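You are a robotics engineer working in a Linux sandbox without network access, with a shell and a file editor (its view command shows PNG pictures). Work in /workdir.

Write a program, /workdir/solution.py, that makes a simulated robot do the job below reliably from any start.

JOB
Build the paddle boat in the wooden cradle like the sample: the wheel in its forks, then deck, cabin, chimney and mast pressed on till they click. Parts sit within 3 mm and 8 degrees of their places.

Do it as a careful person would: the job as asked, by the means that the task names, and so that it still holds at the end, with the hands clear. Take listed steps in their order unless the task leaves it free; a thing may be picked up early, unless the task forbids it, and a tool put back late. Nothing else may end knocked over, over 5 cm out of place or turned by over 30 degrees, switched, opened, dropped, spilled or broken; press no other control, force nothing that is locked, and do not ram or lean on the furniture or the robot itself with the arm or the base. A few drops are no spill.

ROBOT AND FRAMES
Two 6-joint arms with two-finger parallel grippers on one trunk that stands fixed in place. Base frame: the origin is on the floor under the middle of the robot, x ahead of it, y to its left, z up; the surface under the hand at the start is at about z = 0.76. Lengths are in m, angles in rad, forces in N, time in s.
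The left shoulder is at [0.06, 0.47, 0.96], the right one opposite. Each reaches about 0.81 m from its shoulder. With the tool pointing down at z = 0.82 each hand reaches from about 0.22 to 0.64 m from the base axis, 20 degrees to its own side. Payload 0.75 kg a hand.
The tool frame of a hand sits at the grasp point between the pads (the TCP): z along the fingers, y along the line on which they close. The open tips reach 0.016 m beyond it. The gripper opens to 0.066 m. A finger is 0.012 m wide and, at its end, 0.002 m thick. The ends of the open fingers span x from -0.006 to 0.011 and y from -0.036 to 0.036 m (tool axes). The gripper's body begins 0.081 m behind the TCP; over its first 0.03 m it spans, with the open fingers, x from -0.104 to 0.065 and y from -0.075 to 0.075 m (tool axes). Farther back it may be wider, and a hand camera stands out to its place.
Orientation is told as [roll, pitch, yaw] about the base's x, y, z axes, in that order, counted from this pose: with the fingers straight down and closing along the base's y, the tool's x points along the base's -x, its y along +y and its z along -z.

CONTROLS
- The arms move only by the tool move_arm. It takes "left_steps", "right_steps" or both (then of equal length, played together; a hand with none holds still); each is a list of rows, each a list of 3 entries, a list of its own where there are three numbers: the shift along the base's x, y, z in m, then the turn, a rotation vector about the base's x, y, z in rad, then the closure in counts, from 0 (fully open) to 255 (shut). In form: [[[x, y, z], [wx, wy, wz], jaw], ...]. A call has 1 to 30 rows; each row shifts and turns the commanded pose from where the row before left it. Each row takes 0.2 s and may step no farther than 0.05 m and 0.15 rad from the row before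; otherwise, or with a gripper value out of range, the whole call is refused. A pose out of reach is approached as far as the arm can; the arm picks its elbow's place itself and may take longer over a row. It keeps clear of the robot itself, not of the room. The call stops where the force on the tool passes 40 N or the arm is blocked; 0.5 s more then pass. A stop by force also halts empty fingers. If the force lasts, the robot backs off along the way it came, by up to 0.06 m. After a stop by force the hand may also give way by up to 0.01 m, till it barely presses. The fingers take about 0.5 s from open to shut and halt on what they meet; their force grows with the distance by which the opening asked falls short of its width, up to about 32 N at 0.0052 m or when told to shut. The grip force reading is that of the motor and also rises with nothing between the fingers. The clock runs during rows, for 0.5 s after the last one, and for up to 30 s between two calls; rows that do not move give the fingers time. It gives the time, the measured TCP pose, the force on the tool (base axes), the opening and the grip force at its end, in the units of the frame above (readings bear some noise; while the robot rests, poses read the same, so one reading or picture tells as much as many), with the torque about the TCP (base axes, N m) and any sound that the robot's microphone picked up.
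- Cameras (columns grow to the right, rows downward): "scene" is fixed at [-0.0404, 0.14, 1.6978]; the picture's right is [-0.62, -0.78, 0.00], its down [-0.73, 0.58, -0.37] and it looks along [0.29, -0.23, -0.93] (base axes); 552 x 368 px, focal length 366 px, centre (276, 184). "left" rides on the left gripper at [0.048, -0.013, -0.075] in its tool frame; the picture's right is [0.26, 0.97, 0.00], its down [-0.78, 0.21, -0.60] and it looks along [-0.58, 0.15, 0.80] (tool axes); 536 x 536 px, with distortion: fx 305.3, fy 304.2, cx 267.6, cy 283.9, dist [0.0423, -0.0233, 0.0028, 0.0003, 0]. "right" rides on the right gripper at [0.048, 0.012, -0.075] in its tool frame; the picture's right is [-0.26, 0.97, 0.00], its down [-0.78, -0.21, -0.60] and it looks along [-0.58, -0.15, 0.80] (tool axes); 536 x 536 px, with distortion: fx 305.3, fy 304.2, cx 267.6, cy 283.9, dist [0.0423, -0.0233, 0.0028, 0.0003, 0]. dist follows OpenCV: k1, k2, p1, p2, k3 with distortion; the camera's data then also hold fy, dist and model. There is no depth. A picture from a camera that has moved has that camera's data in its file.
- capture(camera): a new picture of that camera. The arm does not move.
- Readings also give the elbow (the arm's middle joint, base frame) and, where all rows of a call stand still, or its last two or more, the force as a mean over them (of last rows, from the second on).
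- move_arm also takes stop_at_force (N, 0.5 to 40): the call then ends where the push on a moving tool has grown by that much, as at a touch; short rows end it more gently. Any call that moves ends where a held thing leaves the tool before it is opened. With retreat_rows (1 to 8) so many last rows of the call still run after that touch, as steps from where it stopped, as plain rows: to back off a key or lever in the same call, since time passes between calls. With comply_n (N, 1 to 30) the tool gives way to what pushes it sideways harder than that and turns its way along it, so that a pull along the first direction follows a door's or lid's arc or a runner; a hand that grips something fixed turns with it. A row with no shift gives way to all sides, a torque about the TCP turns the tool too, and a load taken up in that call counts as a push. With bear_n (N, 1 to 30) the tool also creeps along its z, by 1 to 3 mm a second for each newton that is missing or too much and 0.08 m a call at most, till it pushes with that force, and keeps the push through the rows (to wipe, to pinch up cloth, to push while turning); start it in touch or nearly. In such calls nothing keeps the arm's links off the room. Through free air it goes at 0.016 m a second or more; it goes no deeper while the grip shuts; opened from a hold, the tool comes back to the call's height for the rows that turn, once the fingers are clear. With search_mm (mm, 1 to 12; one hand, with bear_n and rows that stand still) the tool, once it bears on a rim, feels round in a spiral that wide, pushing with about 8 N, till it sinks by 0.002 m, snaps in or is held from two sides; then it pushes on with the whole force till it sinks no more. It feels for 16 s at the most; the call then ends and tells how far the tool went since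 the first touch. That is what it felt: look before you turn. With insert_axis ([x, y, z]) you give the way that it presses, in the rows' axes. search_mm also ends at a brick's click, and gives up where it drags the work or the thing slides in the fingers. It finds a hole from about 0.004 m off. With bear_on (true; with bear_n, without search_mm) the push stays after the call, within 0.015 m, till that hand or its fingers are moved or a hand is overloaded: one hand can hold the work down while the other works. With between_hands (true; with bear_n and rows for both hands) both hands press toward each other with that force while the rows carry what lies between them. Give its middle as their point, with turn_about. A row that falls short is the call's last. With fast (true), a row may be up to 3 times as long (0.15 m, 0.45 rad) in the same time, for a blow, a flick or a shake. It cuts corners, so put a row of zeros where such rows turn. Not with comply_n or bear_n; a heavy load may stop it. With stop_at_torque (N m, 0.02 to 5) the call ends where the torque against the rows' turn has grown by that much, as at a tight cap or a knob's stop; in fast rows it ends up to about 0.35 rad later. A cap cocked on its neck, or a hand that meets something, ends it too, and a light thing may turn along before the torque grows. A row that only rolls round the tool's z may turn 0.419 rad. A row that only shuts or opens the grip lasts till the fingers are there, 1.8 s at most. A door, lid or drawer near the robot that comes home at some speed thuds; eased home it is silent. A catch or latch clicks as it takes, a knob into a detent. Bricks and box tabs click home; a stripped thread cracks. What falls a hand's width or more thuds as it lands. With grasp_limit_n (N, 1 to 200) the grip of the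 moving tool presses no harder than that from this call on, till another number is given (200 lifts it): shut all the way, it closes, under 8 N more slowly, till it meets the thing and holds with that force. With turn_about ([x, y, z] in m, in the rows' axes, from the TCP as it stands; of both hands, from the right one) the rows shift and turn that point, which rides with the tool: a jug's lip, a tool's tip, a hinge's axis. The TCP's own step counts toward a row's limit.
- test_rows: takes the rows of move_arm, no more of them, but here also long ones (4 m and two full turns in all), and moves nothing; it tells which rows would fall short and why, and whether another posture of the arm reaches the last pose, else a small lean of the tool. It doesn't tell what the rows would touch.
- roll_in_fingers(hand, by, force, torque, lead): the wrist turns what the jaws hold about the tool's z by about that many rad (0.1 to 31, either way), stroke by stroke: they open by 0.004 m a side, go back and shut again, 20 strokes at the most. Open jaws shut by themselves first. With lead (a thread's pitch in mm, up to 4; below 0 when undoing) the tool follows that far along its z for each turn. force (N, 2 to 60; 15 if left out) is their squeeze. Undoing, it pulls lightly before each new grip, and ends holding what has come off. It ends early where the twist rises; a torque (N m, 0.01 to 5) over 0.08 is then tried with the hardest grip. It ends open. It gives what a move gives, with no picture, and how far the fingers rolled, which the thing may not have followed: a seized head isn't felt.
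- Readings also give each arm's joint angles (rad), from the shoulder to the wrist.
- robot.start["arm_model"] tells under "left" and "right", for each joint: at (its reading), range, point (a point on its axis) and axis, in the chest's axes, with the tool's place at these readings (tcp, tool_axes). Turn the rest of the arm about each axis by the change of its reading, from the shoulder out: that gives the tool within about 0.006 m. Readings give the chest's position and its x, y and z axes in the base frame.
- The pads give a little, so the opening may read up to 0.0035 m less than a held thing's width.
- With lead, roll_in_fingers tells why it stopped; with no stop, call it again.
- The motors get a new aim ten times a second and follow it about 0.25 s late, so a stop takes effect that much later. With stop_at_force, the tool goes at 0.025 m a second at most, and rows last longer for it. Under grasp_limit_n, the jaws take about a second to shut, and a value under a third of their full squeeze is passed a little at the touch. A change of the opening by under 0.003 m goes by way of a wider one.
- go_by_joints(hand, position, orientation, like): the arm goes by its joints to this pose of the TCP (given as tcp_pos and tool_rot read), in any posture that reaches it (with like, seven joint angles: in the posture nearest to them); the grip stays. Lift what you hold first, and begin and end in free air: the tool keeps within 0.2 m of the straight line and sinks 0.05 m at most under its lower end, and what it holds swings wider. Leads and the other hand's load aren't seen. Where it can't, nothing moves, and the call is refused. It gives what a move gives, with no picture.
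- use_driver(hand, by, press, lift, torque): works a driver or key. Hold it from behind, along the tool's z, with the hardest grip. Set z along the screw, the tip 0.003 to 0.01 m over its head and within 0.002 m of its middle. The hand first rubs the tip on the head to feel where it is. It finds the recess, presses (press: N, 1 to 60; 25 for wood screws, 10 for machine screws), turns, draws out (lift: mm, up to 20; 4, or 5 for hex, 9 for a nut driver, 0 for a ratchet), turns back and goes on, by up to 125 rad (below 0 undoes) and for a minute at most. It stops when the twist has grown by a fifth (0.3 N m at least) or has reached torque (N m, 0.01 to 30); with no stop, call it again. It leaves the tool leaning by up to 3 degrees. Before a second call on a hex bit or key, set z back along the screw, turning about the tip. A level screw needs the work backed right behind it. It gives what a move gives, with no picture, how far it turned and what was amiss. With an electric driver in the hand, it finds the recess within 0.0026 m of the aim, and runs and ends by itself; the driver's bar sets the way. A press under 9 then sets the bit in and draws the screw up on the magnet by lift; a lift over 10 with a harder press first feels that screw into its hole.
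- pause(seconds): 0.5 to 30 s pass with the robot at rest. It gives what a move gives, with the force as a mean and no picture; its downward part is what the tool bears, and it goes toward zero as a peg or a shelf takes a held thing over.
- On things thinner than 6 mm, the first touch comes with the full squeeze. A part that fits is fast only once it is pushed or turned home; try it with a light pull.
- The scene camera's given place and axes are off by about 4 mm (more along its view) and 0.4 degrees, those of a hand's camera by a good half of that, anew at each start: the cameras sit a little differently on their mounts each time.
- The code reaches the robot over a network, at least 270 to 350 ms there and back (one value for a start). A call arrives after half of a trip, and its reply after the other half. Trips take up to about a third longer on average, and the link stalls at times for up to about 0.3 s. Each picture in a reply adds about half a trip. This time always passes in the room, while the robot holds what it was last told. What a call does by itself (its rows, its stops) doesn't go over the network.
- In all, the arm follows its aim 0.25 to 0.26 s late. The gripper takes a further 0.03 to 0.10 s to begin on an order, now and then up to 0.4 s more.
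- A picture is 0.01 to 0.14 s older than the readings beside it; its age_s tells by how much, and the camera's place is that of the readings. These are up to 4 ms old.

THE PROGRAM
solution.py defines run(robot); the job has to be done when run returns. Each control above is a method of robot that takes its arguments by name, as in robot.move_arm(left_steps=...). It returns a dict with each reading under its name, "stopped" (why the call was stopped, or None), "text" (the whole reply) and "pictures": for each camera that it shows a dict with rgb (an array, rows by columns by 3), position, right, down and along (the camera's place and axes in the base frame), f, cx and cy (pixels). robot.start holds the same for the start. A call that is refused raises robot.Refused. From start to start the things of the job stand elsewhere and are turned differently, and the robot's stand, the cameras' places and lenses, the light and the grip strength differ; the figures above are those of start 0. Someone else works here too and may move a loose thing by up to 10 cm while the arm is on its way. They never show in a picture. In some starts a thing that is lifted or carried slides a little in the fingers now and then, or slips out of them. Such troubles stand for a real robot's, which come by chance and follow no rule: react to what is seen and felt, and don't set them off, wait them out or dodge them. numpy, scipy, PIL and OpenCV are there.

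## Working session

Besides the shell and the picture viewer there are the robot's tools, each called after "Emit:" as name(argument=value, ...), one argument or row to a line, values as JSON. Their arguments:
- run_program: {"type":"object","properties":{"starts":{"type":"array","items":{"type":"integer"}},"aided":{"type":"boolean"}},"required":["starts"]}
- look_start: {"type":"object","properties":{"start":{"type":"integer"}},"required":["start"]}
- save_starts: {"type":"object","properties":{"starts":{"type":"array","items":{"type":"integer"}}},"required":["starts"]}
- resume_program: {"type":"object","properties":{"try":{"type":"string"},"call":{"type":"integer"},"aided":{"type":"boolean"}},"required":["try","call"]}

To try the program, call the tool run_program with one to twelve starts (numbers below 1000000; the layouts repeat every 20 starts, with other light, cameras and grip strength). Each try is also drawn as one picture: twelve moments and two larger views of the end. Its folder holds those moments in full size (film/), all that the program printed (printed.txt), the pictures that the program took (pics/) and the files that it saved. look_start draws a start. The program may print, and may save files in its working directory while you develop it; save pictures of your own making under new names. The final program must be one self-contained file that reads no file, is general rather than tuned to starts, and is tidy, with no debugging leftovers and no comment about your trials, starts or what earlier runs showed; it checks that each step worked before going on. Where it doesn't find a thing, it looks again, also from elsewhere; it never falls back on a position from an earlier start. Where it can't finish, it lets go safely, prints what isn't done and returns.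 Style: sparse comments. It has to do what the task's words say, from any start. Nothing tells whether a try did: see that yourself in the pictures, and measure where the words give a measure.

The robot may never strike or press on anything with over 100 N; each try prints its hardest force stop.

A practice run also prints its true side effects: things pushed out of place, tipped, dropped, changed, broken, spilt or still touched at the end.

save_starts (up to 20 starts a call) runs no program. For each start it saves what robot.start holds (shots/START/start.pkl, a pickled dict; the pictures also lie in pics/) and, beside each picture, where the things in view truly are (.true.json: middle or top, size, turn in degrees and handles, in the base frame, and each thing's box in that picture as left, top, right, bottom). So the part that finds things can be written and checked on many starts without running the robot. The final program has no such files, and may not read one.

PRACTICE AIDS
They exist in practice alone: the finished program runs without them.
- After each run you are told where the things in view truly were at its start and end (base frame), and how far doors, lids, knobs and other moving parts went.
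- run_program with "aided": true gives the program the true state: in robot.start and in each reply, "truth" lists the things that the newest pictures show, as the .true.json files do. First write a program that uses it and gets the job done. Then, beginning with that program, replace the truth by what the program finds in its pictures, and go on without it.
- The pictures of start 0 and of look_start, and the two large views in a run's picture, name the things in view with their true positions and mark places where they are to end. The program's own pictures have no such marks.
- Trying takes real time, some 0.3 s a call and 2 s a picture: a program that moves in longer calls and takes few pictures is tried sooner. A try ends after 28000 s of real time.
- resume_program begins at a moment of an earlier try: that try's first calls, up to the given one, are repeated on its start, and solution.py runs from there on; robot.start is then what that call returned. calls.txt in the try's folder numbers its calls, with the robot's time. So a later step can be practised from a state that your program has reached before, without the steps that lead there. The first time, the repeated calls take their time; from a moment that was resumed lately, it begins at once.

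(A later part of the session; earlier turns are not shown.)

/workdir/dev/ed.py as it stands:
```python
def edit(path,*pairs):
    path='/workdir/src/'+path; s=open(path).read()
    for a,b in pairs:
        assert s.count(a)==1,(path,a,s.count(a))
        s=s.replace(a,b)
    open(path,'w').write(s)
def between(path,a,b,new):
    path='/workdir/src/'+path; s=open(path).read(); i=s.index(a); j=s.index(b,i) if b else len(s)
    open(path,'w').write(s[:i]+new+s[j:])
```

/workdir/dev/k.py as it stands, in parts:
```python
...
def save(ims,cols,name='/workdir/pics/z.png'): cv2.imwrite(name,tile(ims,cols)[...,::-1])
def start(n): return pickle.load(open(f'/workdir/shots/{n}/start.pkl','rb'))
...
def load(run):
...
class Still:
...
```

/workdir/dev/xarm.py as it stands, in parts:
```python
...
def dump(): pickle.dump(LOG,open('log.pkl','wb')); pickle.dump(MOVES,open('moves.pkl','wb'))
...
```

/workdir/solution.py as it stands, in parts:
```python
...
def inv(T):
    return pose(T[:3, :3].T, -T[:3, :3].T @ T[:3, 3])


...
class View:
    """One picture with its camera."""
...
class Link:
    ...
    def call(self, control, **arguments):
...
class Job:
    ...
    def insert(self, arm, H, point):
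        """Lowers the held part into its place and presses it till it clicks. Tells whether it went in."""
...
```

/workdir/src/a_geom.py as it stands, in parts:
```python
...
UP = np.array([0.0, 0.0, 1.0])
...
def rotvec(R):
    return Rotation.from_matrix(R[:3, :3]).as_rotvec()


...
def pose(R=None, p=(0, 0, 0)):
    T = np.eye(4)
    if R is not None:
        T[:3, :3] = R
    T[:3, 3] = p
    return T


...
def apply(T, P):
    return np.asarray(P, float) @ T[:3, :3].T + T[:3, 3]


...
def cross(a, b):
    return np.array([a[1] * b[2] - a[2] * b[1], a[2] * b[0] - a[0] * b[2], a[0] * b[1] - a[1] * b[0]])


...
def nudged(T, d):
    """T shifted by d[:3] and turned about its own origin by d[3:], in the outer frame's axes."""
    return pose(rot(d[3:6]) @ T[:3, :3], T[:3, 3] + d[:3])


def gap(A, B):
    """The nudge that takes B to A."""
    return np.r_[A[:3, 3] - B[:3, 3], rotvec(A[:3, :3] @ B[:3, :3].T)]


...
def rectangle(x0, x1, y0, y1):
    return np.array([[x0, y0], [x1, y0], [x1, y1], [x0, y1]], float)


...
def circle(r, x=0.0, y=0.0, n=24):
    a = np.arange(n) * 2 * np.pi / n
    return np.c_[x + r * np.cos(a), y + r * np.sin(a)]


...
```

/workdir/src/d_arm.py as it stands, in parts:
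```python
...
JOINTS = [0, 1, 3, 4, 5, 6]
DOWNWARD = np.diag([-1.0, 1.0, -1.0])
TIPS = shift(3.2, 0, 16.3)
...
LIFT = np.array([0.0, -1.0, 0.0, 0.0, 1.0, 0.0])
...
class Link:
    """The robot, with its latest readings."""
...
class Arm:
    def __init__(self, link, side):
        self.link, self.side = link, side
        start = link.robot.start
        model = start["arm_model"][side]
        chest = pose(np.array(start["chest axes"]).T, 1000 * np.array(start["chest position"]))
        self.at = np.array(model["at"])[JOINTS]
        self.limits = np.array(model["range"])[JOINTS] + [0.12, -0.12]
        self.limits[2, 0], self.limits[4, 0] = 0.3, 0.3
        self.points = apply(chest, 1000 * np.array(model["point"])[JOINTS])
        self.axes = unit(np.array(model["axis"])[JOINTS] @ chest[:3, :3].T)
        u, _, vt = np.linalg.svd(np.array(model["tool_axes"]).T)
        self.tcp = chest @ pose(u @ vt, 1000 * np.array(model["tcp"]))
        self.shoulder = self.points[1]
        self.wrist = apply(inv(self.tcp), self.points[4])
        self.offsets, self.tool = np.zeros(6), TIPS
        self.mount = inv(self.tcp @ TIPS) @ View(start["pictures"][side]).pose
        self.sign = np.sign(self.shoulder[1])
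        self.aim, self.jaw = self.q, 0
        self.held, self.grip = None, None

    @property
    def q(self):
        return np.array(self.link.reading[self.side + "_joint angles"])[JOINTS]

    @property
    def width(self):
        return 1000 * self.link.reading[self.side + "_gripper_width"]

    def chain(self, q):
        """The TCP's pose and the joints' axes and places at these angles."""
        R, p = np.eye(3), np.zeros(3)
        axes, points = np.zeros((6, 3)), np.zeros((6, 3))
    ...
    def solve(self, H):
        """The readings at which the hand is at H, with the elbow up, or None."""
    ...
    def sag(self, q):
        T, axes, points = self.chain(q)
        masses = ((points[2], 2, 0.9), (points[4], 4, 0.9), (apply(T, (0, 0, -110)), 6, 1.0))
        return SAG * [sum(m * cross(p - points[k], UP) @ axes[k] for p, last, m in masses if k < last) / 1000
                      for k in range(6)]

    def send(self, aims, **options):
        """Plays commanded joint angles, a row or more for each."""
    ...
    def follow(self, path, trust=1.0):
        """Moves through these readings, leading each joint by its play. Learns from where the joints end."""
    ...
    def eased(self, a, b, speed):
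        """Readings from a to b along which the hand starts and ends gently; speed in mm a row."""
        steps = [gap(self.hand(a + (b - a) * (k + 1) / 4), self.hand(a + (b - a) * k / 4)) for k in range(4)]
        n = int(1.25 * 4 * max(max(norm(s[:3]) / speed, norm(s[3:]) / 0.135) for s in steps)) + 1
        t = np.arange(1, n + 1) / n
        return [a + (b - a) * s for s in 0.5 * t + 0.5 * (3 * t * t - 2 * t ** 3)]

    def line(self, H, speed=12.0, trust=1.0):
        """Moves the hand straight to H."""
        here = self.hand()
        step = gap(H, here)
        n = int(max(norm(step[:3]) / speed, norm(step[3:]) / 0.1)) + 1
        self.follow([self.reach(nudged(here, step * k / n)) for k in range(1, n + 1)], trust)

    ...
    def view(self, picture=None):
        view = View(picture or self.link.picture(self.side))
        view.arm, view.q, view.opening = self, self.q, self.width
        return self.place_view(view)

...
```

```bash
cd /workdir; cat runs/017_start12/printed.txt | cut -c1-120 | head -30
```

```text
pause 5.3   -8   -8  -17   17   21   -5 [-13.6, -14.6, -1.0] [-0.21, 0.17, -0.01] [0.4381, -0.0575, 0.8862]
pause 6.6   -8   -8  -17   17   21   -5 [-12.6, -13.2, -0.6] [-0.2, 0.11, -0.04] [0.4385, -0.0573, 0.8866]
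pause 7.9   -8   -8  -19   19   19   -5 [-12.2, -12.5, -0.9] [-0.18, 0.09, -0.01] [0.4388, -0.0573, 0.8866]
pause 9.2   -8   -6  -19   19   19   -5 [-10.6, -10.7, -0.4] [-0.2, 0.1, -0.03] [0.439, -0.0572, 0.8866]
pause 10.5   -8   -6  -20   19   19   -5 [-8.9, -10.8, 0.3] [-0.13, 0.11, -0.05] [0.4392, -0.057, 0.8864]
zero1 11.6  -10   -6  -20   19   19   -5 [-9.2, -8.6, -0.5] [-0.16, 0.12, -0.06] [0.4394, -0.057, 0.8864]
zero1 12.6  -10   -6  -20   19   19   -5 [-7.5, -7.7, 0.4] [-0.16, 0.1, -0.02] [0.4395, -0.057, 0.8863]
zero1 13.6  -10   -6  -22   19   19   -5 [-7.5, -8.5, 0.7] [-0.1, 0.11, -0.07] [0.4396, -0.0569, 0.8863]
zero1 14.6  -10   -5  -22   19   19   -5 [-7.4, -7.0, 0.9] [-0.12, 0.09, -0.03] [0.4397, -0.0569, 0.8862]
zero1 15.6  -10   -5  -22   19   19   -5 [-6.5, -6.9, 0.5] [-0.11, 0.05, -0.02] [0.4395, -0.057, 0.8861]
zero1 16.6  -10   -5  -22   19   19   -5 [-6.8, -5.3, -0.1] [-0.11, 0.05, -0.01] [0.4395, -0.057, 0.8861]
zero6 18.7  -10   -5  -22   19   19   -5 [-5.1, -5.4, 1.5] [-0.08, 0.03, 0.02] [0.4397, -0.057, 0.8859]
zero6 20.7  -10   -5  -24   19   19   -5 [-3.9, -5.1, 1.0] [-0.06, 0.07, -0.02] [0.4398, -0.057, 0.8857]
zero6 22.7  -10   -3  -24   19   19   -5 [-3.8, -3.5, 0.7] [-0.06, 0.02, -0.01] [0.4401, -0.0571, 0.8857]
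zero6 24.8  -10   -3  -24   19   17   -5 [-4.0, -4.6, 0.2] [-0.04, 0.03, -0.03] [0.4402, -0.0571, 0.8855]
tiny  25.8  -10   -3  -24   19   17   -5 [-13.8, -15.1, -2.5] [0.19, -0.17, -0.03] [0.4402, -0.0572, 0.8855]
tiny  26.8  -10   -3  -24   19   17   -5 [-10.9, -12.1, -1.4] [0.02, -0.07, -0.01] [0.4403, -0.0571, 0.8856]
tiny  27.9  -10   -3  -26   19   19   -5 [-10.6, -10.1, -0.6] [0.03, -0.06, 0.01] [0.4404, -0.057, 0.8856]
tiny  28.9  -10   -3  -26   19   19   -5 [-14.9, -15.9, -2.7] [0.24, -0.21, -0.04] [0.4403, -0.0571, 0.8856]
tiny  29.9  -10   -1  -26   19   19   -5 [-11.7, -12.8, -2.1] [0.13, -0.14, 0.0] [0.4404, -0.0571, 0.8857]
tiny  31.0  -10   -1  -27   19   19   -5 [7.6, 8.9, 3.2] [-0.23, 0.16, -0.01] [0.4404, -0.0571, 0.8854]
tiny  32.0  -10   -1  -26   19   19   -5 [1.1, 1.9, 2.9] [0.01, 0.0, 0.0] [0.4403, -0.0572, 0.8852]
tiny  33.0  -10   -1  -26   19   19   -5 [1.8, 2.4, 0.9] [-0.05, 0.04, 0.0] [0.44, -0.0572, 0.8848]
pause 34.3  -10   -1  -26   19   19   -5 [0.9, 1.4, 1.7] [-0.08, 0.01, -0.01] [0.44, -0.0572, 0.8847]
pause 35.6  -10   -1  -24   19   19   -5 [1.4, 1.5, 2.1] [-0.04, 0.02, -0.05] [0.44, -0.0573, 0.8845]
pause 36.9  -10   -1  -24   19   19   -5 [-7.1, -6.5, -1.6] [0.16, -0.14, -0.02] [0.4399, -0.0574, 0.8844]
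pause 41.6    1    1   -7    5    7    0 [10.7, 7.4, 2.7] [0.01, 0.11, -0.01] [0.3977, -0.2843, 1.0156]
pause 42.9    1    1   -7    5    7    0 [9.6, 6.2, 1.9] [0.01, 0.14, 0.01] [0.3975, -0.2845, 1.0156]
pause 44.2   -1   -1   -5    3    7    0 [8.4, 5.3, 2.3] [0.02, 0.14, -0.02] [0.3974, -0.2848, 1.0155]
pause 45.5   -1   -1   -5    3    7    0 [8.5, 5.7, 1.6] [0.01, 0.11, 0.01] [0.3973, -0.2849, 1.0155]
```

```bash
cd /workdir/dev; cat > m5.py <<'E'
from k import *
np.set_printoptions(precision=3)
for run in sys.argv[1:]:
  L=pickle.load(open(glob.glob(f'/workdir/runs/{run}*')[0]+'/log.pkl','rb')); link=Link(Still(L)); A={s:Arm(link,s) for s in('left','right')}
  for s,a in A.items():
    D=[];Q=[];E=[]
    for n,k_,r in L['log']:
        if n!='move_arm' or s+'_steps' not in k_: continue
        link.reading=r; q=np.array(r[s+'_joint angles'])[JOINTS]
        T=pose(Rotation.from_euler('xyz',r[s+'_tool_rot']).as_matrix()@DOWNWARD,1000*np.array(r[s+'_tcp_pos']))
        F,ax,pts=a.chain(q); g=gap(T,F); J=np.c_[np.cross(ax,F[:3,3]-pts),ax].T
        D.append(np.linalg.solve(J,g)*1000); Q.append(g*[1,1,1,1000,1000,1000]); E.append(1000*np.array(r[s+'_elbow'])-pts[2])
    print(run,s,len(D),'dq mean',np.mean(D,0),'sd',np.std(D,0)); print('    pose',np.mean(Q,0),np.std(Q,0),'elbow',np.mean(E,0),np.std(E,0))
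print(L['start']['arm_model']['left'])
p=[r for n,k_,r in L['log'] if n=='capture'][3]['pictures']; print(p)
E
python m5.py 016_start12 015_start2
```

```text
016_start12 left 94 dq mean [-0.234  0.388  0.255 -0.081 -0.54   0.032] sd [0.66  0.771 1.192 0.902 1.153 1.08 ]
    pose [ 0.087  0.078 -0.239  0.077  0.044  0.197] [0.314 0.242 0.325 0.845 1.055 1.101] elbow [-0.065 -0.158  0.132] [1.539 1.511 1.41 ]
016_start12 right 142 dq mean [ 0.159  1.045 -1.036 -0.025  0.198 -0.165] sd [0.662 0.978 1.693 1.051 1.32  1.228]
    pose [ 0.03   0.154 -0.243 -0.163  0.116  0.329] [0.321 0.293 0.362 0.971 0.939 1.08 ] elbow [-0.095 -0.028 -0.014] [1.445 1.316 1.551]
015_start2 left 111 dq mean [-0.138 -0.121  1.19   0.033 -0.842 -0.114] sd [0.56  0.918 1.321 0.894 1.185 1.095]
    pose [-0.092  0.157 -0.249  0.093  0.152  0.085] [0.243 0.259 0.345 0.971 1.047 1.024] elbow [-0.012 -0.142 -0.374] [1.453 1.454 1.564]
015_start2 right 93 dq mean [ 0.072  0.551 -0.178  0.008 -0.377 -0.238] sd [0.693 0.882 1.478 0.976 1.134 1.257]
    pose [ 0.058  0.077 -0.22   0.036 -0.005  0.305] [0.286 0.263 0.363 0.892 1.047 1.082] elbow [-0.199  0.095 -0.245] [1.406 1.581 1.632]
{'at': [0.69656, 0.08395, 0.0, 1.4591, -0.00052, 1.61181, 0.69412], 'range': [[-3.05433, 3.05433], [-1.81514, 1.22173], [0.0, 0.0], [0.03491, 3.10669], [-3.05433, 3.05433], [-1.8326, 2.19911], [-3.05433, 3.05433]], 'point': [[0.06, 0.47, -0.048], [0.06, 0.47, 0.0], [0.06, 0.47, 0.0], [0.1248, 0.4158, 0.294], [0.2781, 0.2875, 0.2995], [0.3548, 0.2234, 0.3023], [0.3538, 0.2243, 0.1976]], 'axis': [[0.0, 0.0, -1.0], [0.6416, 0.767, 0.0], [0.0, 0.0, 0.0], [0.6416, 0.767, 0.0], [-0.7667, 0.6414, -0.0278], [0.6416, 0.767, 0.0005], [0.0097, -0.0088, 0.9999]], 'slides': [False, False, False, False, False, False, False], 'tcp': [0.3529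, 0.2252, 0.1026], 'tool_axes': [[-1.0, 0.0016, 0.009], [0.0016, 1.0, 0.0088], [-0.0089, 0.0088, -0.9999]]}
{'right': {'position': array([ 0.29 , -0.304,  1.059]), 'right': array([-0.309,  0.951,  0.002]), 'down': array([0.769, 0.249, 0.589]), 'along': array([ 0.56 ,  0.183, -0.808]), 'f': 305.3, 'cx': 267.6, 'cy': 283.9, 'fy': 304.2, 'dist': array([ 0.042, -0.023,  0.003,  0.   ,  0.   ]), 'model': 'radial', 'age_s': 0.05}}
```

```bash
cd /workdir/dev; cat > m6.py <<'E'
from k import *
from scipy.optimize import least_squares
np.set_printoptions(precision=3)
def ik(a,T,q):
    for _ in range(4):
        F,ax,pts=a.chain(q); q=q+np.linalg.solve(np.c_[np.cross(ax,F[:3,3]-pts),ax].T,gap(T,F))
    return q
def tcp(r,s): return pose(Rotation.from_euler('xyz',r[s+'_tool_rot']).as_matrix()@DOWNWARD,1000*np.array(r[s+'_tcp_pos']))
def data(run,s):
    L=pickle.load(open(glob.glob(f'/workdir/runs/{run}*')[0]+'/log.pkl','rb')); link=Link(Still(L)); a=Arm(link,s)
    C=np.eye(4); out=[]; last=None
    for i,(n,k_,r) in enumerate([('move_arm',{s+'_steps':[]},L['start'])]+L['log']):
        if n!='move_arm' or s+'_steps' not in k_: continue
        if r.get('stopped'): break
        for p,w,j in k_[s+'_steps']: C=nudged(C,np.r_[1000*np.array(p),w])
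        q=ik(a,tcp(r,s),np.array(r[s+'_joint angles'])[JOINTS]); F,ax,pts=a.chain(q)
        J=np.c_[np.cross(ax,F[:3,3]-pts)/1000,ax]
        tau=J@np.r_[r[s+'_force'],r[s+'_ft_torque']]
        G=np.array([[cross(p-pts[k],UP)@ax[k]/1000*(k<last) for p,last in ((pts[2],2),(pts[4],4),(apply(F,(0,0,-110)),6),(apply(F,(50,0,-110)),6))] for k in range(6)])
        out.append(dict(i=i,C=C,q=q,tau=tau,G=G,held=r[s+'_gripper_force']>5,rows=k_[s+'_steps'],t=r['t'],r=r))
    return a,out,tcp(L['start'],s)
def aims(a,D,T0,x):
    C0=nudged(T0,x); return np.array([ik(a,pose(d['C'][:3,:3]@C0[:3,:3],C0[:3,3]+d['C'][:3,3]),d['q']) for d in D])
def fit(run,s,show=True):
    a,D,T0=data(run,s); Q=np.array([d['q'] for d in D]); tau=np.array([d['tau'] for d in D]); G=np.array([d['G'] for d in D])
    def res(x,full=False):
        lead=1000*(aims(a,D,T0,x*[1,1,1,.001,.001,.001])-Q); R=[];P=[]
        for k in range(6):
            A=np.c_[lead[:,k],-G[:,k]]; 
            A2=np.c_[tau[:,k],G[:,k]]; c=np.linalg.lstsq(A2,lead[:,k],rcond=1e-6)[0]; R.append(lead[:,k]-A2@c); P.append(c)
        return (np.array(R),np.array(P),lead) if full else np.concatenate(R)
    x=least_squares(res,np.array([0,0,9.,0,0,0]),loss='soft_l1',diff_step=1e-3,x_scale=1,max_nfev=8).x; R,P,lead=res(x,True)
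    if show:
        C0=nudged(T0,x*[1,1,1,.001,.001,.001]); print(run,s,len(D),'C0',x,C0[:3,3],rotvec(C0[:3,:3]@DOWNWARD)*1000)
        for k in range(6): print('  ',k,'mrad/Nm, grav',P[k],'res sd %.2f'%R[k].std(),'tau sd %.2f'%tau[:,k].std())
    return a,D,lead,P,R
if __name__=='__main__':
    for run in sys.argv[1:]:
        for s in('left','right'): fit(run,s)
    L=pickle.load(open(glob.glob(f'/workdir/runs/{run}*')[0]+'/log.pkl','rb'))
    p=[r for n,k_,r in L['log'] if n=='capture'][3]['pictures']; print([(v['position'].tolist(),v['right'].tolist()) for v in p.values()])
E
python m6.py 016_start12 015_start2
```

```text
016_start12 left 95 C0 [ -1.334  -0.392   9.901 -15.136 -13.152  -0.386] [ 318.666  151.008 1030.201] [-6.115 -6.178 -2.411]
   0 mrad/Nm, grav [-0.558  0.     0.     0.     0.   ] res sd 2.71 tau sd 0.51
   1 mrad/Nm, grav [  -3.147 -161.654 -885.086  712.428  294.65 ] res sd 12.17 tau sd 1.78
   2 mrad/Nm, grav [  -1.346   -0.     262.535 -138.923 -107.725] res sd 6.01 tau sd 3.21
   3 mrad/Nm, grav [     -2.675       0.    -172481.11       90.608       2.633] res sd 3.27 tau sd 0.18
   4 mrad/Nm, grav [ -0.361  -0.      0.    193.046 145.66 ] res sd 5.95 tau sd 2.03
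   5 mrad/Nm, grav [      -3.583        0.           0.    -1811978.231     1739.784] res sd 4.05 tau sd 0.03
016_start12 right 143 C0 [ -0.044   0.229  10.992  16.745 -13.892   0.222] [ 336.056 -111.871 1035.492] [ 6.744 -4.893  0.273]
   0 mrad/Nm, grav [-0.719  0.     0.     0.     0.   ] res sd 2.43 tau sd 0.42
   1 mrad/Nm, grav [  -2.478  -64.813 -240.412  182.638  139.719] res sd 13.52 tau sd 1.62
   2 mrad/Nm, grav [  -0.918   -0.     271.866 -256.808   20.466] res sd 6.91 tau sd 2.94
   3 mrad/Nm, grav [   -2.089    -0.    27043.906    74.954    50.283] res sd 3.58 tau sd 0.15
   4 mrad/Nm, grav [ -0.872   0.      0.    121.507 132.05 ] res sd 5.41 tau sd 2.07
   5 mrad/Nm, grav [   -25.948      0.         0.    -53172.947   -252.414] res sd 4.28 tau sd 0.04
015_start2 left 112 C0 [  0.118   0.754   6.926 -10.347 -13.611   0.968] [ 353.118  225.954 1069.526] [-1.329 -4.626 -1.057]
   0 mrad/Nm, grav [-1.681  0.     0.     0.     0.   ] res sd 3.10 tau sd 0.46
   1 mrad/Nm, grav [  -1.919 -140.123  -47.905  -31.941  198.528] res sd 13.56 tau sd 1.67
   2 mrad/Nm, grav [  -1.186   -0.      98.113 -154.208   79.145] res sd 7.74 tau sd 3.25
   3 mrad/Nm, grav [   -2.016     0.    28679.491   176.06     22.411] res sd 3.26 tau sd 0.18
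   4 mrad/Nm, grav [ -0.152   0.      0.    196.146 -55.818] res sd 6.14 tau sd 2.20
   5 mrad/Nm, grav [   -11.298      0.         0.    -41876.929    -11.58 ] res sd 4.52 tau sd 0.03
015_start2 right 94 C0 [  0.818   0.428   9.421  14.41  -16.436  -1.197] [ 391.618 -148.272  985.521] [ 4.389 -6.455  0.842]
   0 mrad/Nm, grav [-1.131  0.     0.     0.     0.   ] res sd 3.91 tau sd 0.61
   1 mrad/Nm, grav [ -1.622 -94.311 -43.382  35.013  82.328] res sd 14.78 tau sd 1.54
   2 mrad/Nm, grav [ -1.831  -0.     87.585 -61.788  -9.236] res sd 5.96 tau sd 3.29
   3 mrad/Nm, grav [     0.488     -0.    -34577.291    175.7      -26.833] res sd 3.55 tau sd 0.21
   4 mrad/Nm, grav [  0.633   0.      0.    203.969 -80.868] res sd 4.96 tau sd 2.26
   5 mrad/Nm, grav [   -34.097      0.         0.    -69576.003   -501.657] res sd 5.00 tau sd 0.03
[([0.29, -0.3037, 1.0591], [-0.3091, 0.951, 0.0016])]
```

```bash
cd /workdir/dev; cat > m7.py <<'E'
from m6 import *
for run,s in (('016_start12','right'),('015_start2','left')):
    a,D,lead,P,R=fit(run,s,False)
    keep=[i for i,d in enumerate(D)]
    W=np.array([np.r_[d['r'][s+'_force'],d['r'][s+'_ft_torque']] for d in D])
    for name,pt in (('wrist',4),('tcp',None)):
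      T=[]
      for d,w in zip(D,W):
        F,ax,pts=a.chain(d['q']); p=pts[4] if pt else F[:3,3]
        T.append(np.r_[np.cross(ax,p-pts)[:3]@w[:3]/1000,ax[3:]@w[3:]])
      T=np.array(T); L=lead-1000*np.array([a.sag(d['q']) for d in D])
      print(name,'corr lead(rows) x tau(cols)'); print(np.round(np.corrcoef(L.T,T.T)[:6,6:],2)); print(L.std(0),T.std(0))
E
python m7.py
```

```text
wrist corr lead(rows) x tau(cols)
[[-0.3  -0.12  0.02  0.25  0.19 -0.06]
 [-0.05 -0.93  0.06  0.05  0.1   0.12]
 [-0.04  0.13 -0.38 -0.01  0.04 -0.09]
 [ 0.01 -0.11 -0.05 -0.32  0.05 -0.08]
 [ 0.11  0.15 -0.08 -0.12 -0.34  0.01]
 [-0.15  0.15  0.02  0.08 -0.02 -0.22]]
[ 2.447 14.352  7.673  3.733  5.668  4.433] [0.311 1.655 1.099 0.075 0.231 0.036]
tcp corr lead(rows) x tau(cols)
[[-0.12 -0.06  0.03  0.25  0.19 -0.06]
 [-0.06 -0.26  0.38  0.05  0.1   0.12]
 [-0.04 -0.2  -0.32 -0.01  0.04 -0.09]
 [ 0.    0.01  0.05 -0.32  0.05 -0.08]
 [ 0.11 -0.16 -0.2  -0.12 -0.34  0.01]
 [-0.08  0.01 -0.07  0.08 -0.02 -0.22]]
[ 2.447 14.352  7.673  3.733  5.668  4.433] [0.436 1.733 3.017 0.075 0.231 0.036]
wrist corr lead(rows) x tau(cols)
[[-0.48 -0.35  0.13  0.2   0.06 -0.01]
 [-0.19 -0.94  0.18  0.01  0.08  0.02]
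 [ 0.12  0.22 -0.45 -0.04  0.04  0.06]
 [ 0.02  0.18 -0.02 -0.52 -0.22 -0.36]
 [ 0.   -0.04 -0.04  0.03 -0.29  0.08]
 [-0.12 -0.19 -0.05  0.24  0.19 -0.07]]
[ 3.19  15.382  8.646  3.271  6.279  4.546] [0.33  1.788 1.28  0.077 0.226 0.034]
tcp corr lead(rows) x tau(cols)
[[-0.22 -0.03  0.22  0.2   0.06 -0.01]
 [-0.03 -0.17  0.49  0.01  0.08  0.02]
 [ 0.07 -0.24 -0.42 -0.04  0.04  0.06]
 [-0.06  0.03 -0.09 -0.52 -0.22 -0.36]
 [-0.08 -0.12 -0.06  0.03 -0.29  0.08]
 [-0.11 -0.19 -0.02  0.24  0.19 -0.07]]
[ 3.19  15.382  8.646  3.271  6.279  4.546] [0.486 1.78  3.33  0.077 0.226 0.034]
```

```bash
cd /workdir; python - <<'E'
import sys; sys.path.insert(0,'dev')
from ed import *
edit('d_arm.py',
('''        self.sign = np.sign(self.shoulder[1])
''','''        self.sign = np.sign(self.shoulder[1])
        self.camera = inv(self.tcp_read()) @ View(start["pictures"][side]).pose
        self.mount, self.known = inv(TIPS) @ self.camera, None
'''),
('''        self.mount = inv(self.tcp @ TIPS) @ View(start["pictures"][side]).pose
''',''),
('''    @property
    def q(self):
        return np.array(self.link.reading[self.side + "_joint angles"])[JOINTS]
''','''    def tcp_read(self):
        turn, place = (self.link.reading[self.side + key] for key in ("_tool_rot", "_tcp_pos"))
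        return pose(Rotation.from_euler("xyz", turn).as_matrix() @ DOWNWARD, 1000 * np.array(place))

    def angles_at(self, T):
        """The joint angles as a reading of the TCP tells them, which is finer than their own reading."""
        q = np.array(self.link.reading[self.side + "_joint angles"])[JOINTS]
        for _ in range(2):
            here, axes, points = self.chain(q)
            q = q + np.linalg.solve(np.c_[np.cross(axes, here[:3, 3] - points), axes].T, gap(T, here))
        return q

    @property
    def q(self):
        if self.known is None or self.known[0] is not self.link.reading:
            self.known = self.link.reading, self.angles_at(self.tcp_read())
        return self.known[1].copy()
'''),
('''        view.arm, view.q, view.opening = self, self.q, self.width
''','''        view.arm, view.q, view.opening = self, self.angles_at(view.pose @ inv(self.camera)), self.width
'''))
E
cat > /tmp/x8.py <<'E'
def run(robot):
    import pickle
    link = Link(robot); arm = Arm(link, 'right'); out = []
    arm.follow([arm.q + 0.03 * LIFT, arm.q + 0.06 * LIFT + [0.05, 0, -0.05, 0.05, 0, 0.05]])
    for q0 in (np.array([0.83, 0.85, 0.75, 0.0, 1.45, -0.7]), np.array([0.5, 0.1, 1.6, 0.0, 1.45, -0.7])):
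        arm.follow(arm.eased(arm.q, q0, 30))
        for k, step in ((2, 0.003), (4, 0.002), (1, 0.005), (0, 0.0015), (3, 0.002)):
            base = q0 + arm.sag(q0); arm.send([base] * 2)
            for s in list(range(1, 8)) + list(range(6, -8, -1)) + list(range(-6, 1)):
                a = base.copy(); a[k] += s * step; arm.send([a])
                out.append((k, a - base, arm.q - q0, link.reading['right_force'], link.reading['right_ft_torque'], link.reading['t']))
    pickle.dump(out, open('x8.pkl', 'wb'))
E
cat src/*.py > solution.py; echo "def dbg(*a): pass" >> solution.py; cat /tmp/x8.py >> solution.py
```

```text
(no output)
```

Emit:
run_program(
  starts=[12],
)

```text
start 12: the program ran to its end; ended at 309 s after 293 calls; force stops 0; side effects: none; picture: runs/018_start12/film.png
truly, at the start (base frame, m): red hull middle [0.366, 0.369, 0.774], turned 59.0 degrees; green paddle wheel middle [0.418, 0.155, 0.779], turned -100.0 degrees; yellow deck middle [0.323, -0.216, 0.766], turned -95.0 degrees; blue cabin middle [0.419, -0.281, 0.778], turned -9.0 degrees; orange chimney middle [0.401, -0.119, 0.782], turned 38.0 degrees; purple mast middle [0.283, -0.044, 0.764], turned -166.0 degrees; glued sample boat middle [0.502, 0.076, 0.817], turned -90.0 degrees; kitchen scale tare button middle [0.519, -0.255, 0.779], slid to -0.0 (shut 0.0, open 0.002); marker pen middle [0.555, 0.1, 0.769], turned -78.0 degrees; kitchen scale middle [0.605, -0.2, 0.769], turned -90.0 degrees; olive towel middle [0.695, 0.199, 0.781]
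truly, at the end (base frame, m): red hull middle [0.366, 0.369, 0.774], turned 59.0 degrees; green paddle wheel middle [0.418, 0.155, 0.779], turned -100.0 degrees; yellow deck middle [0.323, -0.216, 0.766], turned -95.0 degrees; blue cabin middle [0.419, -0.281, 0.778], turned -9.0 degrees; orange chimney middle [0.401, -0.119, 0.782], turned 38.0 degrees; purple mast middle [0.283, -0.044, 0.764], turned -166.0 degrees; kitchen scale tare button middle [0.519, -0.255, 0.779], slid to -0.0 (shut 0.0, open 0.002); glued sample boat middle [0.502, 0.076, 0.817], turned -90.0 degrees; kitchen scale middle [0.605, -0.2, 0.769], turned -90.0 degrees; marker pen middle [0.555, 0.1, 0.769], turned -78.0 degrees; sealer timer middle [0.727, -0.117, 0.79], turned to -51.4 degrees (shut -120.0, open 120.0); olive towel middle [0.695, 0.199, 0.781]
truly, parts that move: kitchen scale tare button slides from 0 (shut) to 2 (open) mm: -0 at the start, -0 to -0 on the way, -0 at the end; sealer timer turns from -120 (shut) to 120 (open) degrees: -51.4 at the start, -51.4 to -51.4 on the way, -51.4 at the end; sealer arm turns from -20 (shut) to 0 (open) degrees: -20 at the start, -20 to -20 on the way, -20 at the end
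```

```bash
cd /workdir/dev; cat > plot.py <<'E'
import numpy as np,cv2
COL=[(255,0,0),(0,160,0),(0,0,255),(220,160,0),(200,0,200),(0,180,180),(0,0,0),(130,130,130)]
def plot(series,lim,size=(300,250),text='',grid=5,dots=False):
    w,h=size; im=np.full((h,w,3),255,np.uint8)
    Y=lambda v:int(h/2-v/lim*h/2)
    for g in np.arange(-(lim//grid)*grid,lim,grid): cv2.line(im,(0,Y(g)),(w,Y(g)),(200,200,200) if abs(g)<1e-9 else (235,235,235))
    for s,c in zip(series,COL):
        if s is None: continue
        p=np.array([(int(i*(w-1)/max(len(s)-1,1)),Y(v)) for i,v in enumerate(s)],np.int32)
        if dots:
            for x in p: cv2.circle(im,tuple(map(int,x)),2,c,-1)
        else: cv2.polylines(im,[p],False,c,1,cv2.LINE_AA)
    cv2.putText(im,text,(3,12),0,0.4,(0,0,0)); cv2.rectangle(im,(0,0),(w-1,h-1),(0,0,0)); return im
E
cat > a_.py <<'E'
from k import *; from plot import *
o=pickle.load(open('/workdir/runs/018_start12/x8.pkl','rb')); ims=[]
for b in range(10):
    B=o[28*b:28*b+28]; k_=B[0][0]; Q=1000*np.array([x[2] for x in B]); A=1000*np.array([x[1][k_] for x in B])
    ims.append(plot(list(Q.T)+[A],40,text=f'joint {k_} (r g b y m c)'))
save(ims,5)
E
python a_.py
```

```text
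(no output)
```

View /workdir/pics/z.png

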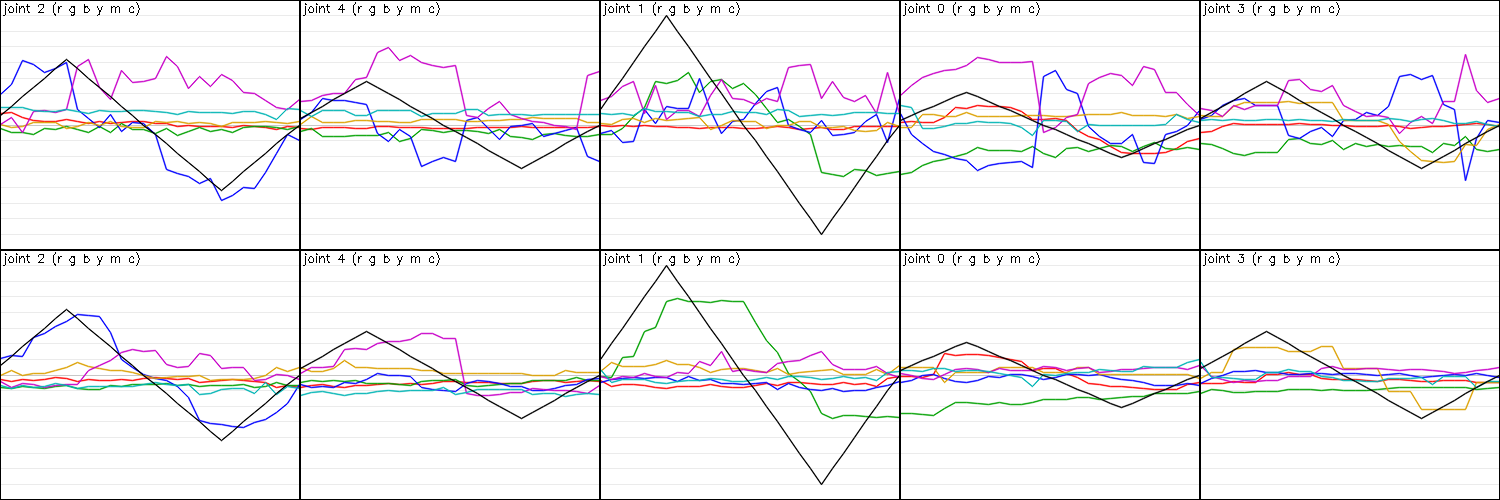

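```bash
cd /workdir/dev; cat > a_.py <<'E'
from k import *; from plot import *
L=pickle.load(open('/workdir/runs/016_start12/log.pkl','rb')); a=Arm(Link(Still(L)),'right')
o=pickle.load(open('/workdir/runs/018_start12/x8.pkl','rb')); ims=[]
Q0=[np.array([0.83, 0.85, 0.75, 0.0, 1.45, -0.7]), np.array([0.5, 0.1, 1.6, 0.0, 1.45, -0.7])]
for b in range(10):
    B=o[28*b:28*b+28]; k_=B[0][0]; Q=1000*np.array([x[2] for x in B]); A=1000*np.array([x[1][k_] for x in B])
    F,ax,pts=a.chain(Q0[b//5]); T=np.array([np.r_[np.cross(ax,pts[4]-pts)[:3]@x[3]/1000,ax[3:]@x[4]] for x in B])
    ims.append(plot(list((-T*[10,10,10,50,50,100]).T)+[A],40,text=f'joint {k_} (r g b y m c)'))
    if b in(3,6): print(np.round(np.c_[A,Q[:,[0,1,2,4]],-T[:,[0,1,2,4]]],2))
save(ims,5)
E
python a_.py
```

```text
[[  1.5    0.84 -15.9    3.6    9.59   0.97   0.6   -1.54   0.29]
 [  3.     1.09 -15.09  -3.09  12.64  -0.25   1.08  -1.5    0.31]
 [  4.5    0.71 -13.08  -5.97  15.32   0.65   0.69  -1.78   0.29]
 [  6.     0.82 -11.73  -8.5   16.5    0.15   1.4   -0.12  -0.  ]
 [  7.5    2.4  -10.98  -9.29  17.31   0.32   0.99  -0.43   0.15]
 [  9.     5.46  -9.98 -10.83  17.84   0.4    1.01   0.94  -0.22]
 [ 10.5    5.43  -9.15 -11.46  18.93   0.47   0.89   0.85  -0.23]
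 [  9.     6.14  -7.17 -14.62  21.63   0.34   1.07   0.9   -0.19]
 [  7.5    5.9   -8.11 -12.85  20.81   0.03   1.75   1.16  -0.15]
 [  6.     5.9   -8.1  -12.2   20.15  -0.     0.71  -0.44   0.01]
 [  4.5    5.65  -8.14 -12.12  20.11   0.     0.91  -0.19   0.01]
 [  3.     4.39  -8.37 -11.7   19.92  -0.2    1.04  -0.8    0.13]
 [  1.5    1.86  -6.99 -13.62  20.47  -0.01   1.16   1.27  -0.26]
 [  0.     1.88  -9.11  15.44  -2.27   0.35  -0.57   0.07   0.02]
 [ -1.5    1.99 -10.39  17.39  -0.76  -0.08  -0.45  -0.24   0.06]
 [ -3.     1.57  -7.49  11.28   2.45   0.1   -0.55  -0.5    0.08]
 [ -4.5   -1.7   -7.16  10.     3.42  -0.32  -0.11  -1.03   0.28]
 [ -6.    -3.67  -8.57  -0.56  13.21  -0.31   0.87  -1.42   0.29]
 [ -7.5   -4.78  -7.45  -3.67  15.19  -0.67   0.84  -0.35   0.05]
 [ -9.    -6.87  -6.43  -5.92  16.42  -0.41   0.62  -1.34   0.21]
 [-10.5   -8.8   -6.76  -5.93  16.    -0.5    0.7   -0.78   0.18]
 [ -9.    -8.99  -8.49  -2.88  12.63  -0.19   0.77  -0.65   0.16]
 [ -7.5   -8.98  -6.86 -11.87  18.57  -0.09   0.94   0.88  -0.27]
 [ -6.    -9.12  -5.49 -12.44  17.78   0.49   0.21   1.22  -0.31]
 [ -4.5   -8.72  -7.5   -2.99  10.34   0.23   0.07   1.1   -0.3 ]
 [ -3.    -7.54  -7.85  -2.04  10.37   0.01  -0.02   0.3   -0.08]
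 [ -1.5   -5.14  -7.28  -0.03   6.52   0.42   0.28   1.32  -0.32]
 [  0.    -4.2   -7.9    4.75   2.99   0.24   0.3    1.39  -0.3 ]]
[[  2.    -4.06  -2.54  -3.11   0.62   0.03   0.14   0.98   0.05]
 [  4.    -3.27  -1.83  -4.03   2.35   0.54  -0.14  -0.58   0.24]
 [  6.    -3.15  -2.12  -3.66   2.26  -0.01  -0.04  -0.24   0.24]
 [  8.    -3.54  -1.65  -3.92   2.71   0.29   0.16   0.69   0.19]
 [ 10.    -4.08  -2.19  -2.52   8.01  -0.2   -0.12   0.27   0.27]
 [ 12.    -3.47  -1.89  -2.57   8.64   0.12   0.01   0.93   0.12]
 [ 14.    -3.46  -2.58  -1.34   8.1    0.22  -0.45   1.32  -0.01]
 [ 12.    -2.94  -2.84   0.38  10.22   0.23  -0.16  -0.65   0.25]
 [ 10.    -2.71  -2.73  -0.11  10.59  -0.08  -0.18  -0.61   0.25]
 [  8.    -2.94  -2.92  -0.19  10.87   0.06   0.71  -1.39   0.31]
 [  6.    -2.81  -3.3   -0.38  11.43  -0.05   0.22  -2.14   0.32]
 [  4.    -2.93  -2.08  -3.98  13.17  -0.15   0.1   -0.09  -0.31]
 [  2.    -2.83  -1.63  -4.56  13.3    0.18   0.79  -0.12  -0.2 ]
 [  0.    -2.06  -1.69  -4.84  11.58   0.03   0.74   0.21  -0.3 ]
 [ -2.    -2.17  -1.4   -5.22  11.67   0.42   0.99  -0.04  -0.24]
 [ -4.    -2.56  -3.48  -2.57  -5.93  -0.15  -0.03   1.47  -0.26]
 [ -6.    -2.43  -3.69  -1.63  -6.66   0.15  -0.07  -0.13   0.14]
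 [ -8.    -2.55  -3.4   -2.    -6.57  -0.38   0.17  -0.49   0.03]
 [-10.    -2.68  -3.15  -2.66  -6.17   0.02   0.57  -1.19   0.09]
 [-12.    -2.57  -2.75  -3.52  -5.71   0.12   0.03   0.07  -0.19]
 [-14.    -2.57  -2.75  -3.52  -5.71  -0.02   0.46  -1.42   0.15]
 [-12.    -2.14  -1.84  -5.03  -4.34   0.14   0.82   0.05  -0.12]
 [-10.    -1.91  -1.64  -4.96  -4.62  -0.14   0.52   0.63  -0.19]
 [ -8.    -1.79  -1.89  -4.3   -5.03   0.19   0.32   0.56  -0.15]
 [ -6.    -2.55  -1.61  -3.32  -4.99   0.23   0.12   1.91  -0.27]
 [ -4.    -1.99  -0.79  -3.04  -5.32  -0.22   0.12   1.02  -0.1 ]
 [ -2.    -1.85  -1.77  -1.43  -5.95  -0.14   0.26  -0.4    0.33]
 [  0.    -2.03  -1.79  -1.07  -3.48   0.26  -0.19  -0.15   0.29]]
```

View /workdir/pics/z.png

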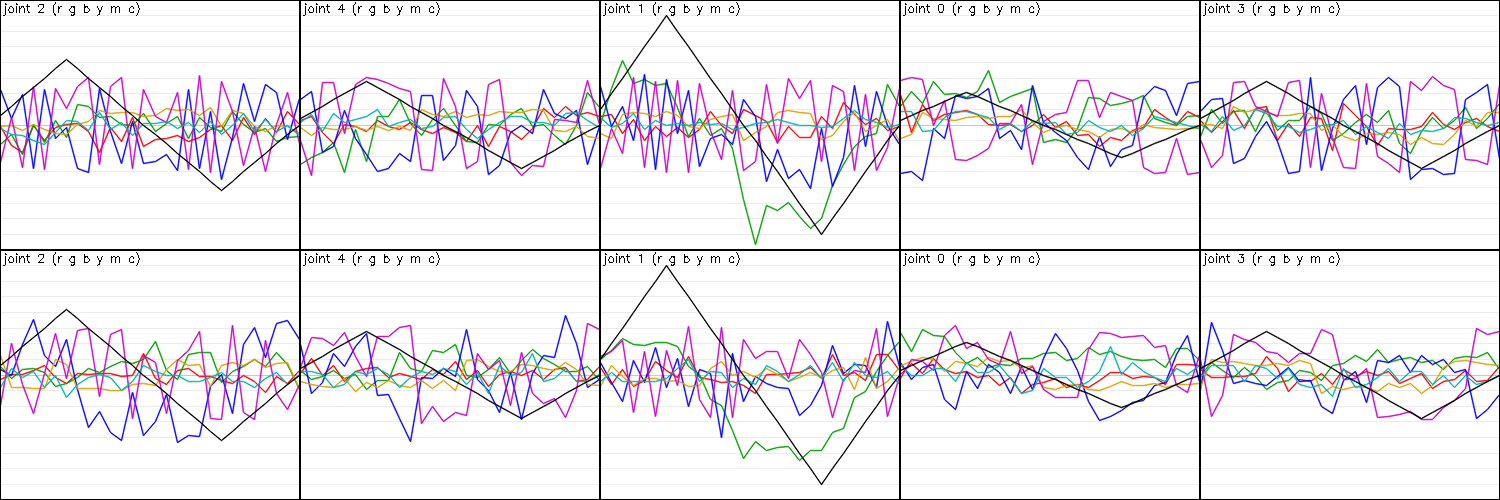

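```bash
cd /workdir; cat > /tmp/x8.py <<'E'
def run(robot):
    import pickle
    link = Link(robot); arm = Arm(link, 'right'); out = []
    arm.follow([arm.q + 0.03 * LIFT, arm.q + 0.06 * LIFT + [0.05, 0, -0.05, 0.05, 0, 0.05]])
    q0 = np.array([0.5, 0.3, 1.3, 0.0, 1.45, -0.7])
    arm.follow(arm.eased(arm.q, q0, 30)); arm.send([q0 + arm.sag(q0)] * 2); link.call('pause', seconds=15)
    def rec(tag): out.append((tag, arm.q - q0, link.reading['right_force'], link.reading['right_ft_torque'], link.reading['t'], link.reading['right_joint angles']))
    def go(tag, rows, **o):
        link.call('move_arm', right_steps=[[[1e-3 * x for x in r], [0, 0, 0], 0] for r in rows], **o); rec(tag)
    for k in range(24): go('alt', [(0.3 * (-1) ** k, 0, 0)])
    for k in range(24): go('1e-4', [(1e-4 * (-1) ** k, 0, 0)])
    for k in range(24): go('zero', [(0, 0, 0)])
    for k in range(24): go('pair', [(0.3, 0, 0), (-0.3, 0, 0)])
    for k in range(24): go('pair0', [(0.3, 0, 0), (-0.3, 0, 0), (0, 0, 0), (0, 0, 0)])
    for k in range(24): go('rampx', [(0.15, 0, 0)])
    for k in range(24): go('backx', [(-0.15, 0, 0)])
    for k in range(24): go('saf', [(0.3 * (-1) ** k, 0, 0)], stop_at_force=35)
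    p, o = link.reading['right_tcp_pos'], link.reading['right_tool_rot']
    for k in range(12):
        link.call('go_by_joints', hand='right', position=[p[0] + 0.0003 * (k % 2), p[1], p[2] + 0.007], orientation=o); rec('gbj')
    print(link.reading['text'][:300], link.reading['stopped'])
    pickle.dump(out, open('x8.pkl', 'wb'))
E
cat src/*.py > solution.py; echo "def dbg(*a): pass" >> solution.py; cat /tmp/x8.py >> solution.py
```

```text
(no output)
```

Emit:
run_program(
  starts=[12],
)

```text
start 12: the program ran to its end; ended at 250 s after 208 calls; force stops 0; side effects: none; picture: runs/019_start12/film.png
truly, at the start (base frame, m): red hull middle [0.366, 0.369, 0.774], turned 59.0 degrees; green paddle wheel middle [0.418, 0.155, 0.779], turned -100.0 degrees; yellow deck middle [0.323, -0.216, 0.766], turned -95.0 degrees; blue cabin middle [0.419, -0.281, 0.778], turned -9.0 degrees; orange chimney middle [0.401, -0.119, 0.782], turned 38.0 degrees; purple mast middle [0.283, -0.044, 0.764], turned -166.0 degrees; glued sample boat middle [0.502, 0.076, 0.817], turned -90.0 degrees; kitchen scale tare button middle [0.519, -0.255, 0.779], slid to -0.0 (shut 0.0, open 0.002); marker pen middle [0.555, 0.1, 0.769], turned -78.0 degrees; kitchen scale middle [0.605, -0.2, 0.769], turned -90.0 degrees; olive towel middle [0.695, 0.199, 0.781]
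truly, at the end (base frame, m): red hull middle [0.366, 0.369, 0.774], turned 59.0 degrees; green paddle wheel middle [0.418, 0.155, 0.779], turned -100.0 degrees; yellow deck middle [0.323, -0.216, 0.766], turned -95.0 degrees; blue cabin middle [0.419, -0.281, 0.778], turned -9.0 degrees; orange chimney middle [0.401, -0.119, 0.782], turned 38.0 degrees; purple mast middle [0.283, -0.044, 0.764], turned -166.0 degrees; kitchen scale tare button middle [0.519, -0.255, 0.779], slid to -0.0 (shut 0.0, open 0.002); kitchen scale middle [0.605, -0.2, 0.769], turned -90.0 degrees; glued sample boat middle [0.502, 0.076, 0.817], turned -90.0 degrees; marker pen middle [0.555, 0.1, 0.769], turned -78.0 degrees; sealer timer middle [0.727, -0.117, 0.79], turned to -51.4 degrees (shut -120.0, open 120.0); olive towel middle [0.695, 0.199, 0.781]
truly, parts that move: kitchen scale tare button slides from 0 (shut) to 2 (open) mm: -0 at the start, -0 to -0 on the way, -0 at the end; sealer timer turns from -120 (shut) to 120 (open) degrees: -51.4 at the start, -51.4 to -51.4 on the way, -51.4 at the end; sealer arm turns from -20 (shut) to 0 (open) degrees: -20 at the start, -20 to -20 on the way, -20 at the end
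t: 250.0
left_tcp_pos: [0.3197, 0.1518, 1.0204]
left_tool_rot: [0.01, 0.007, -0.002]
left_force: [-0.6, 0.1, -0.4]
left_ft_torque: [0.03, -0.01, -0.02]
left_gripper_width: 0.0661
left_gripper_force: 0.0
left_joint angles: [0.887, 0.187, 0.0, 1.463, 0.0, 1.504, 0.885]
left_elbow: [0.1307, 0.3828, 1.2 None
```

```bash
cd /workdir/dev; cat > a_.py <<'E'
from k import *; from plot import *
L=pickle.load(open('/workdir/runs/016_start12/log.pkl','rb')); a=Arm(Link(Still(L)),'right')
o=pickle.load(open(sorted(glob.glob('/workdir/runs/*/x8.pkl'))[-1],'rb')); ims=[]
F,ax,pts=a.chain(np.array([0.5, 0.3, 1.3, 0.0, 1.45, -0.7]))
for tag in dict.fromkeys(x[0] for x in o):
    B=[x for x in o if x[0]==tag]; Q=1000*np.array([x[1] for x in B])
    T=-np.array([np.r_[np.cross(ax,pts[4]-pts)[:3]@x[2]/1000,ax[3:]@x[3]] for x in B])
    E=Q+1000*T/[100,200,227,20,37,20]
    ims.append(np.r_[plot(list(Q.T),25,(300,190),text=tag+' q'),plot(list(E.T),25,(300,190),text=tag+' target')])
    print(tag,np.diff([x[4] for x in B]).mean())
save(ims,5)
E
python a_.py
```

```text
alt 1.026086956521739
1e-4 1.021739130434783
zero 1.0217391304347827
pair 1.230434782608696
pair0 1.6260869565217393
rampx 1.0304347826086953
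backx 1.017391304347825
saf 1.0217391304347827
gbj 1.0181818181818172
```

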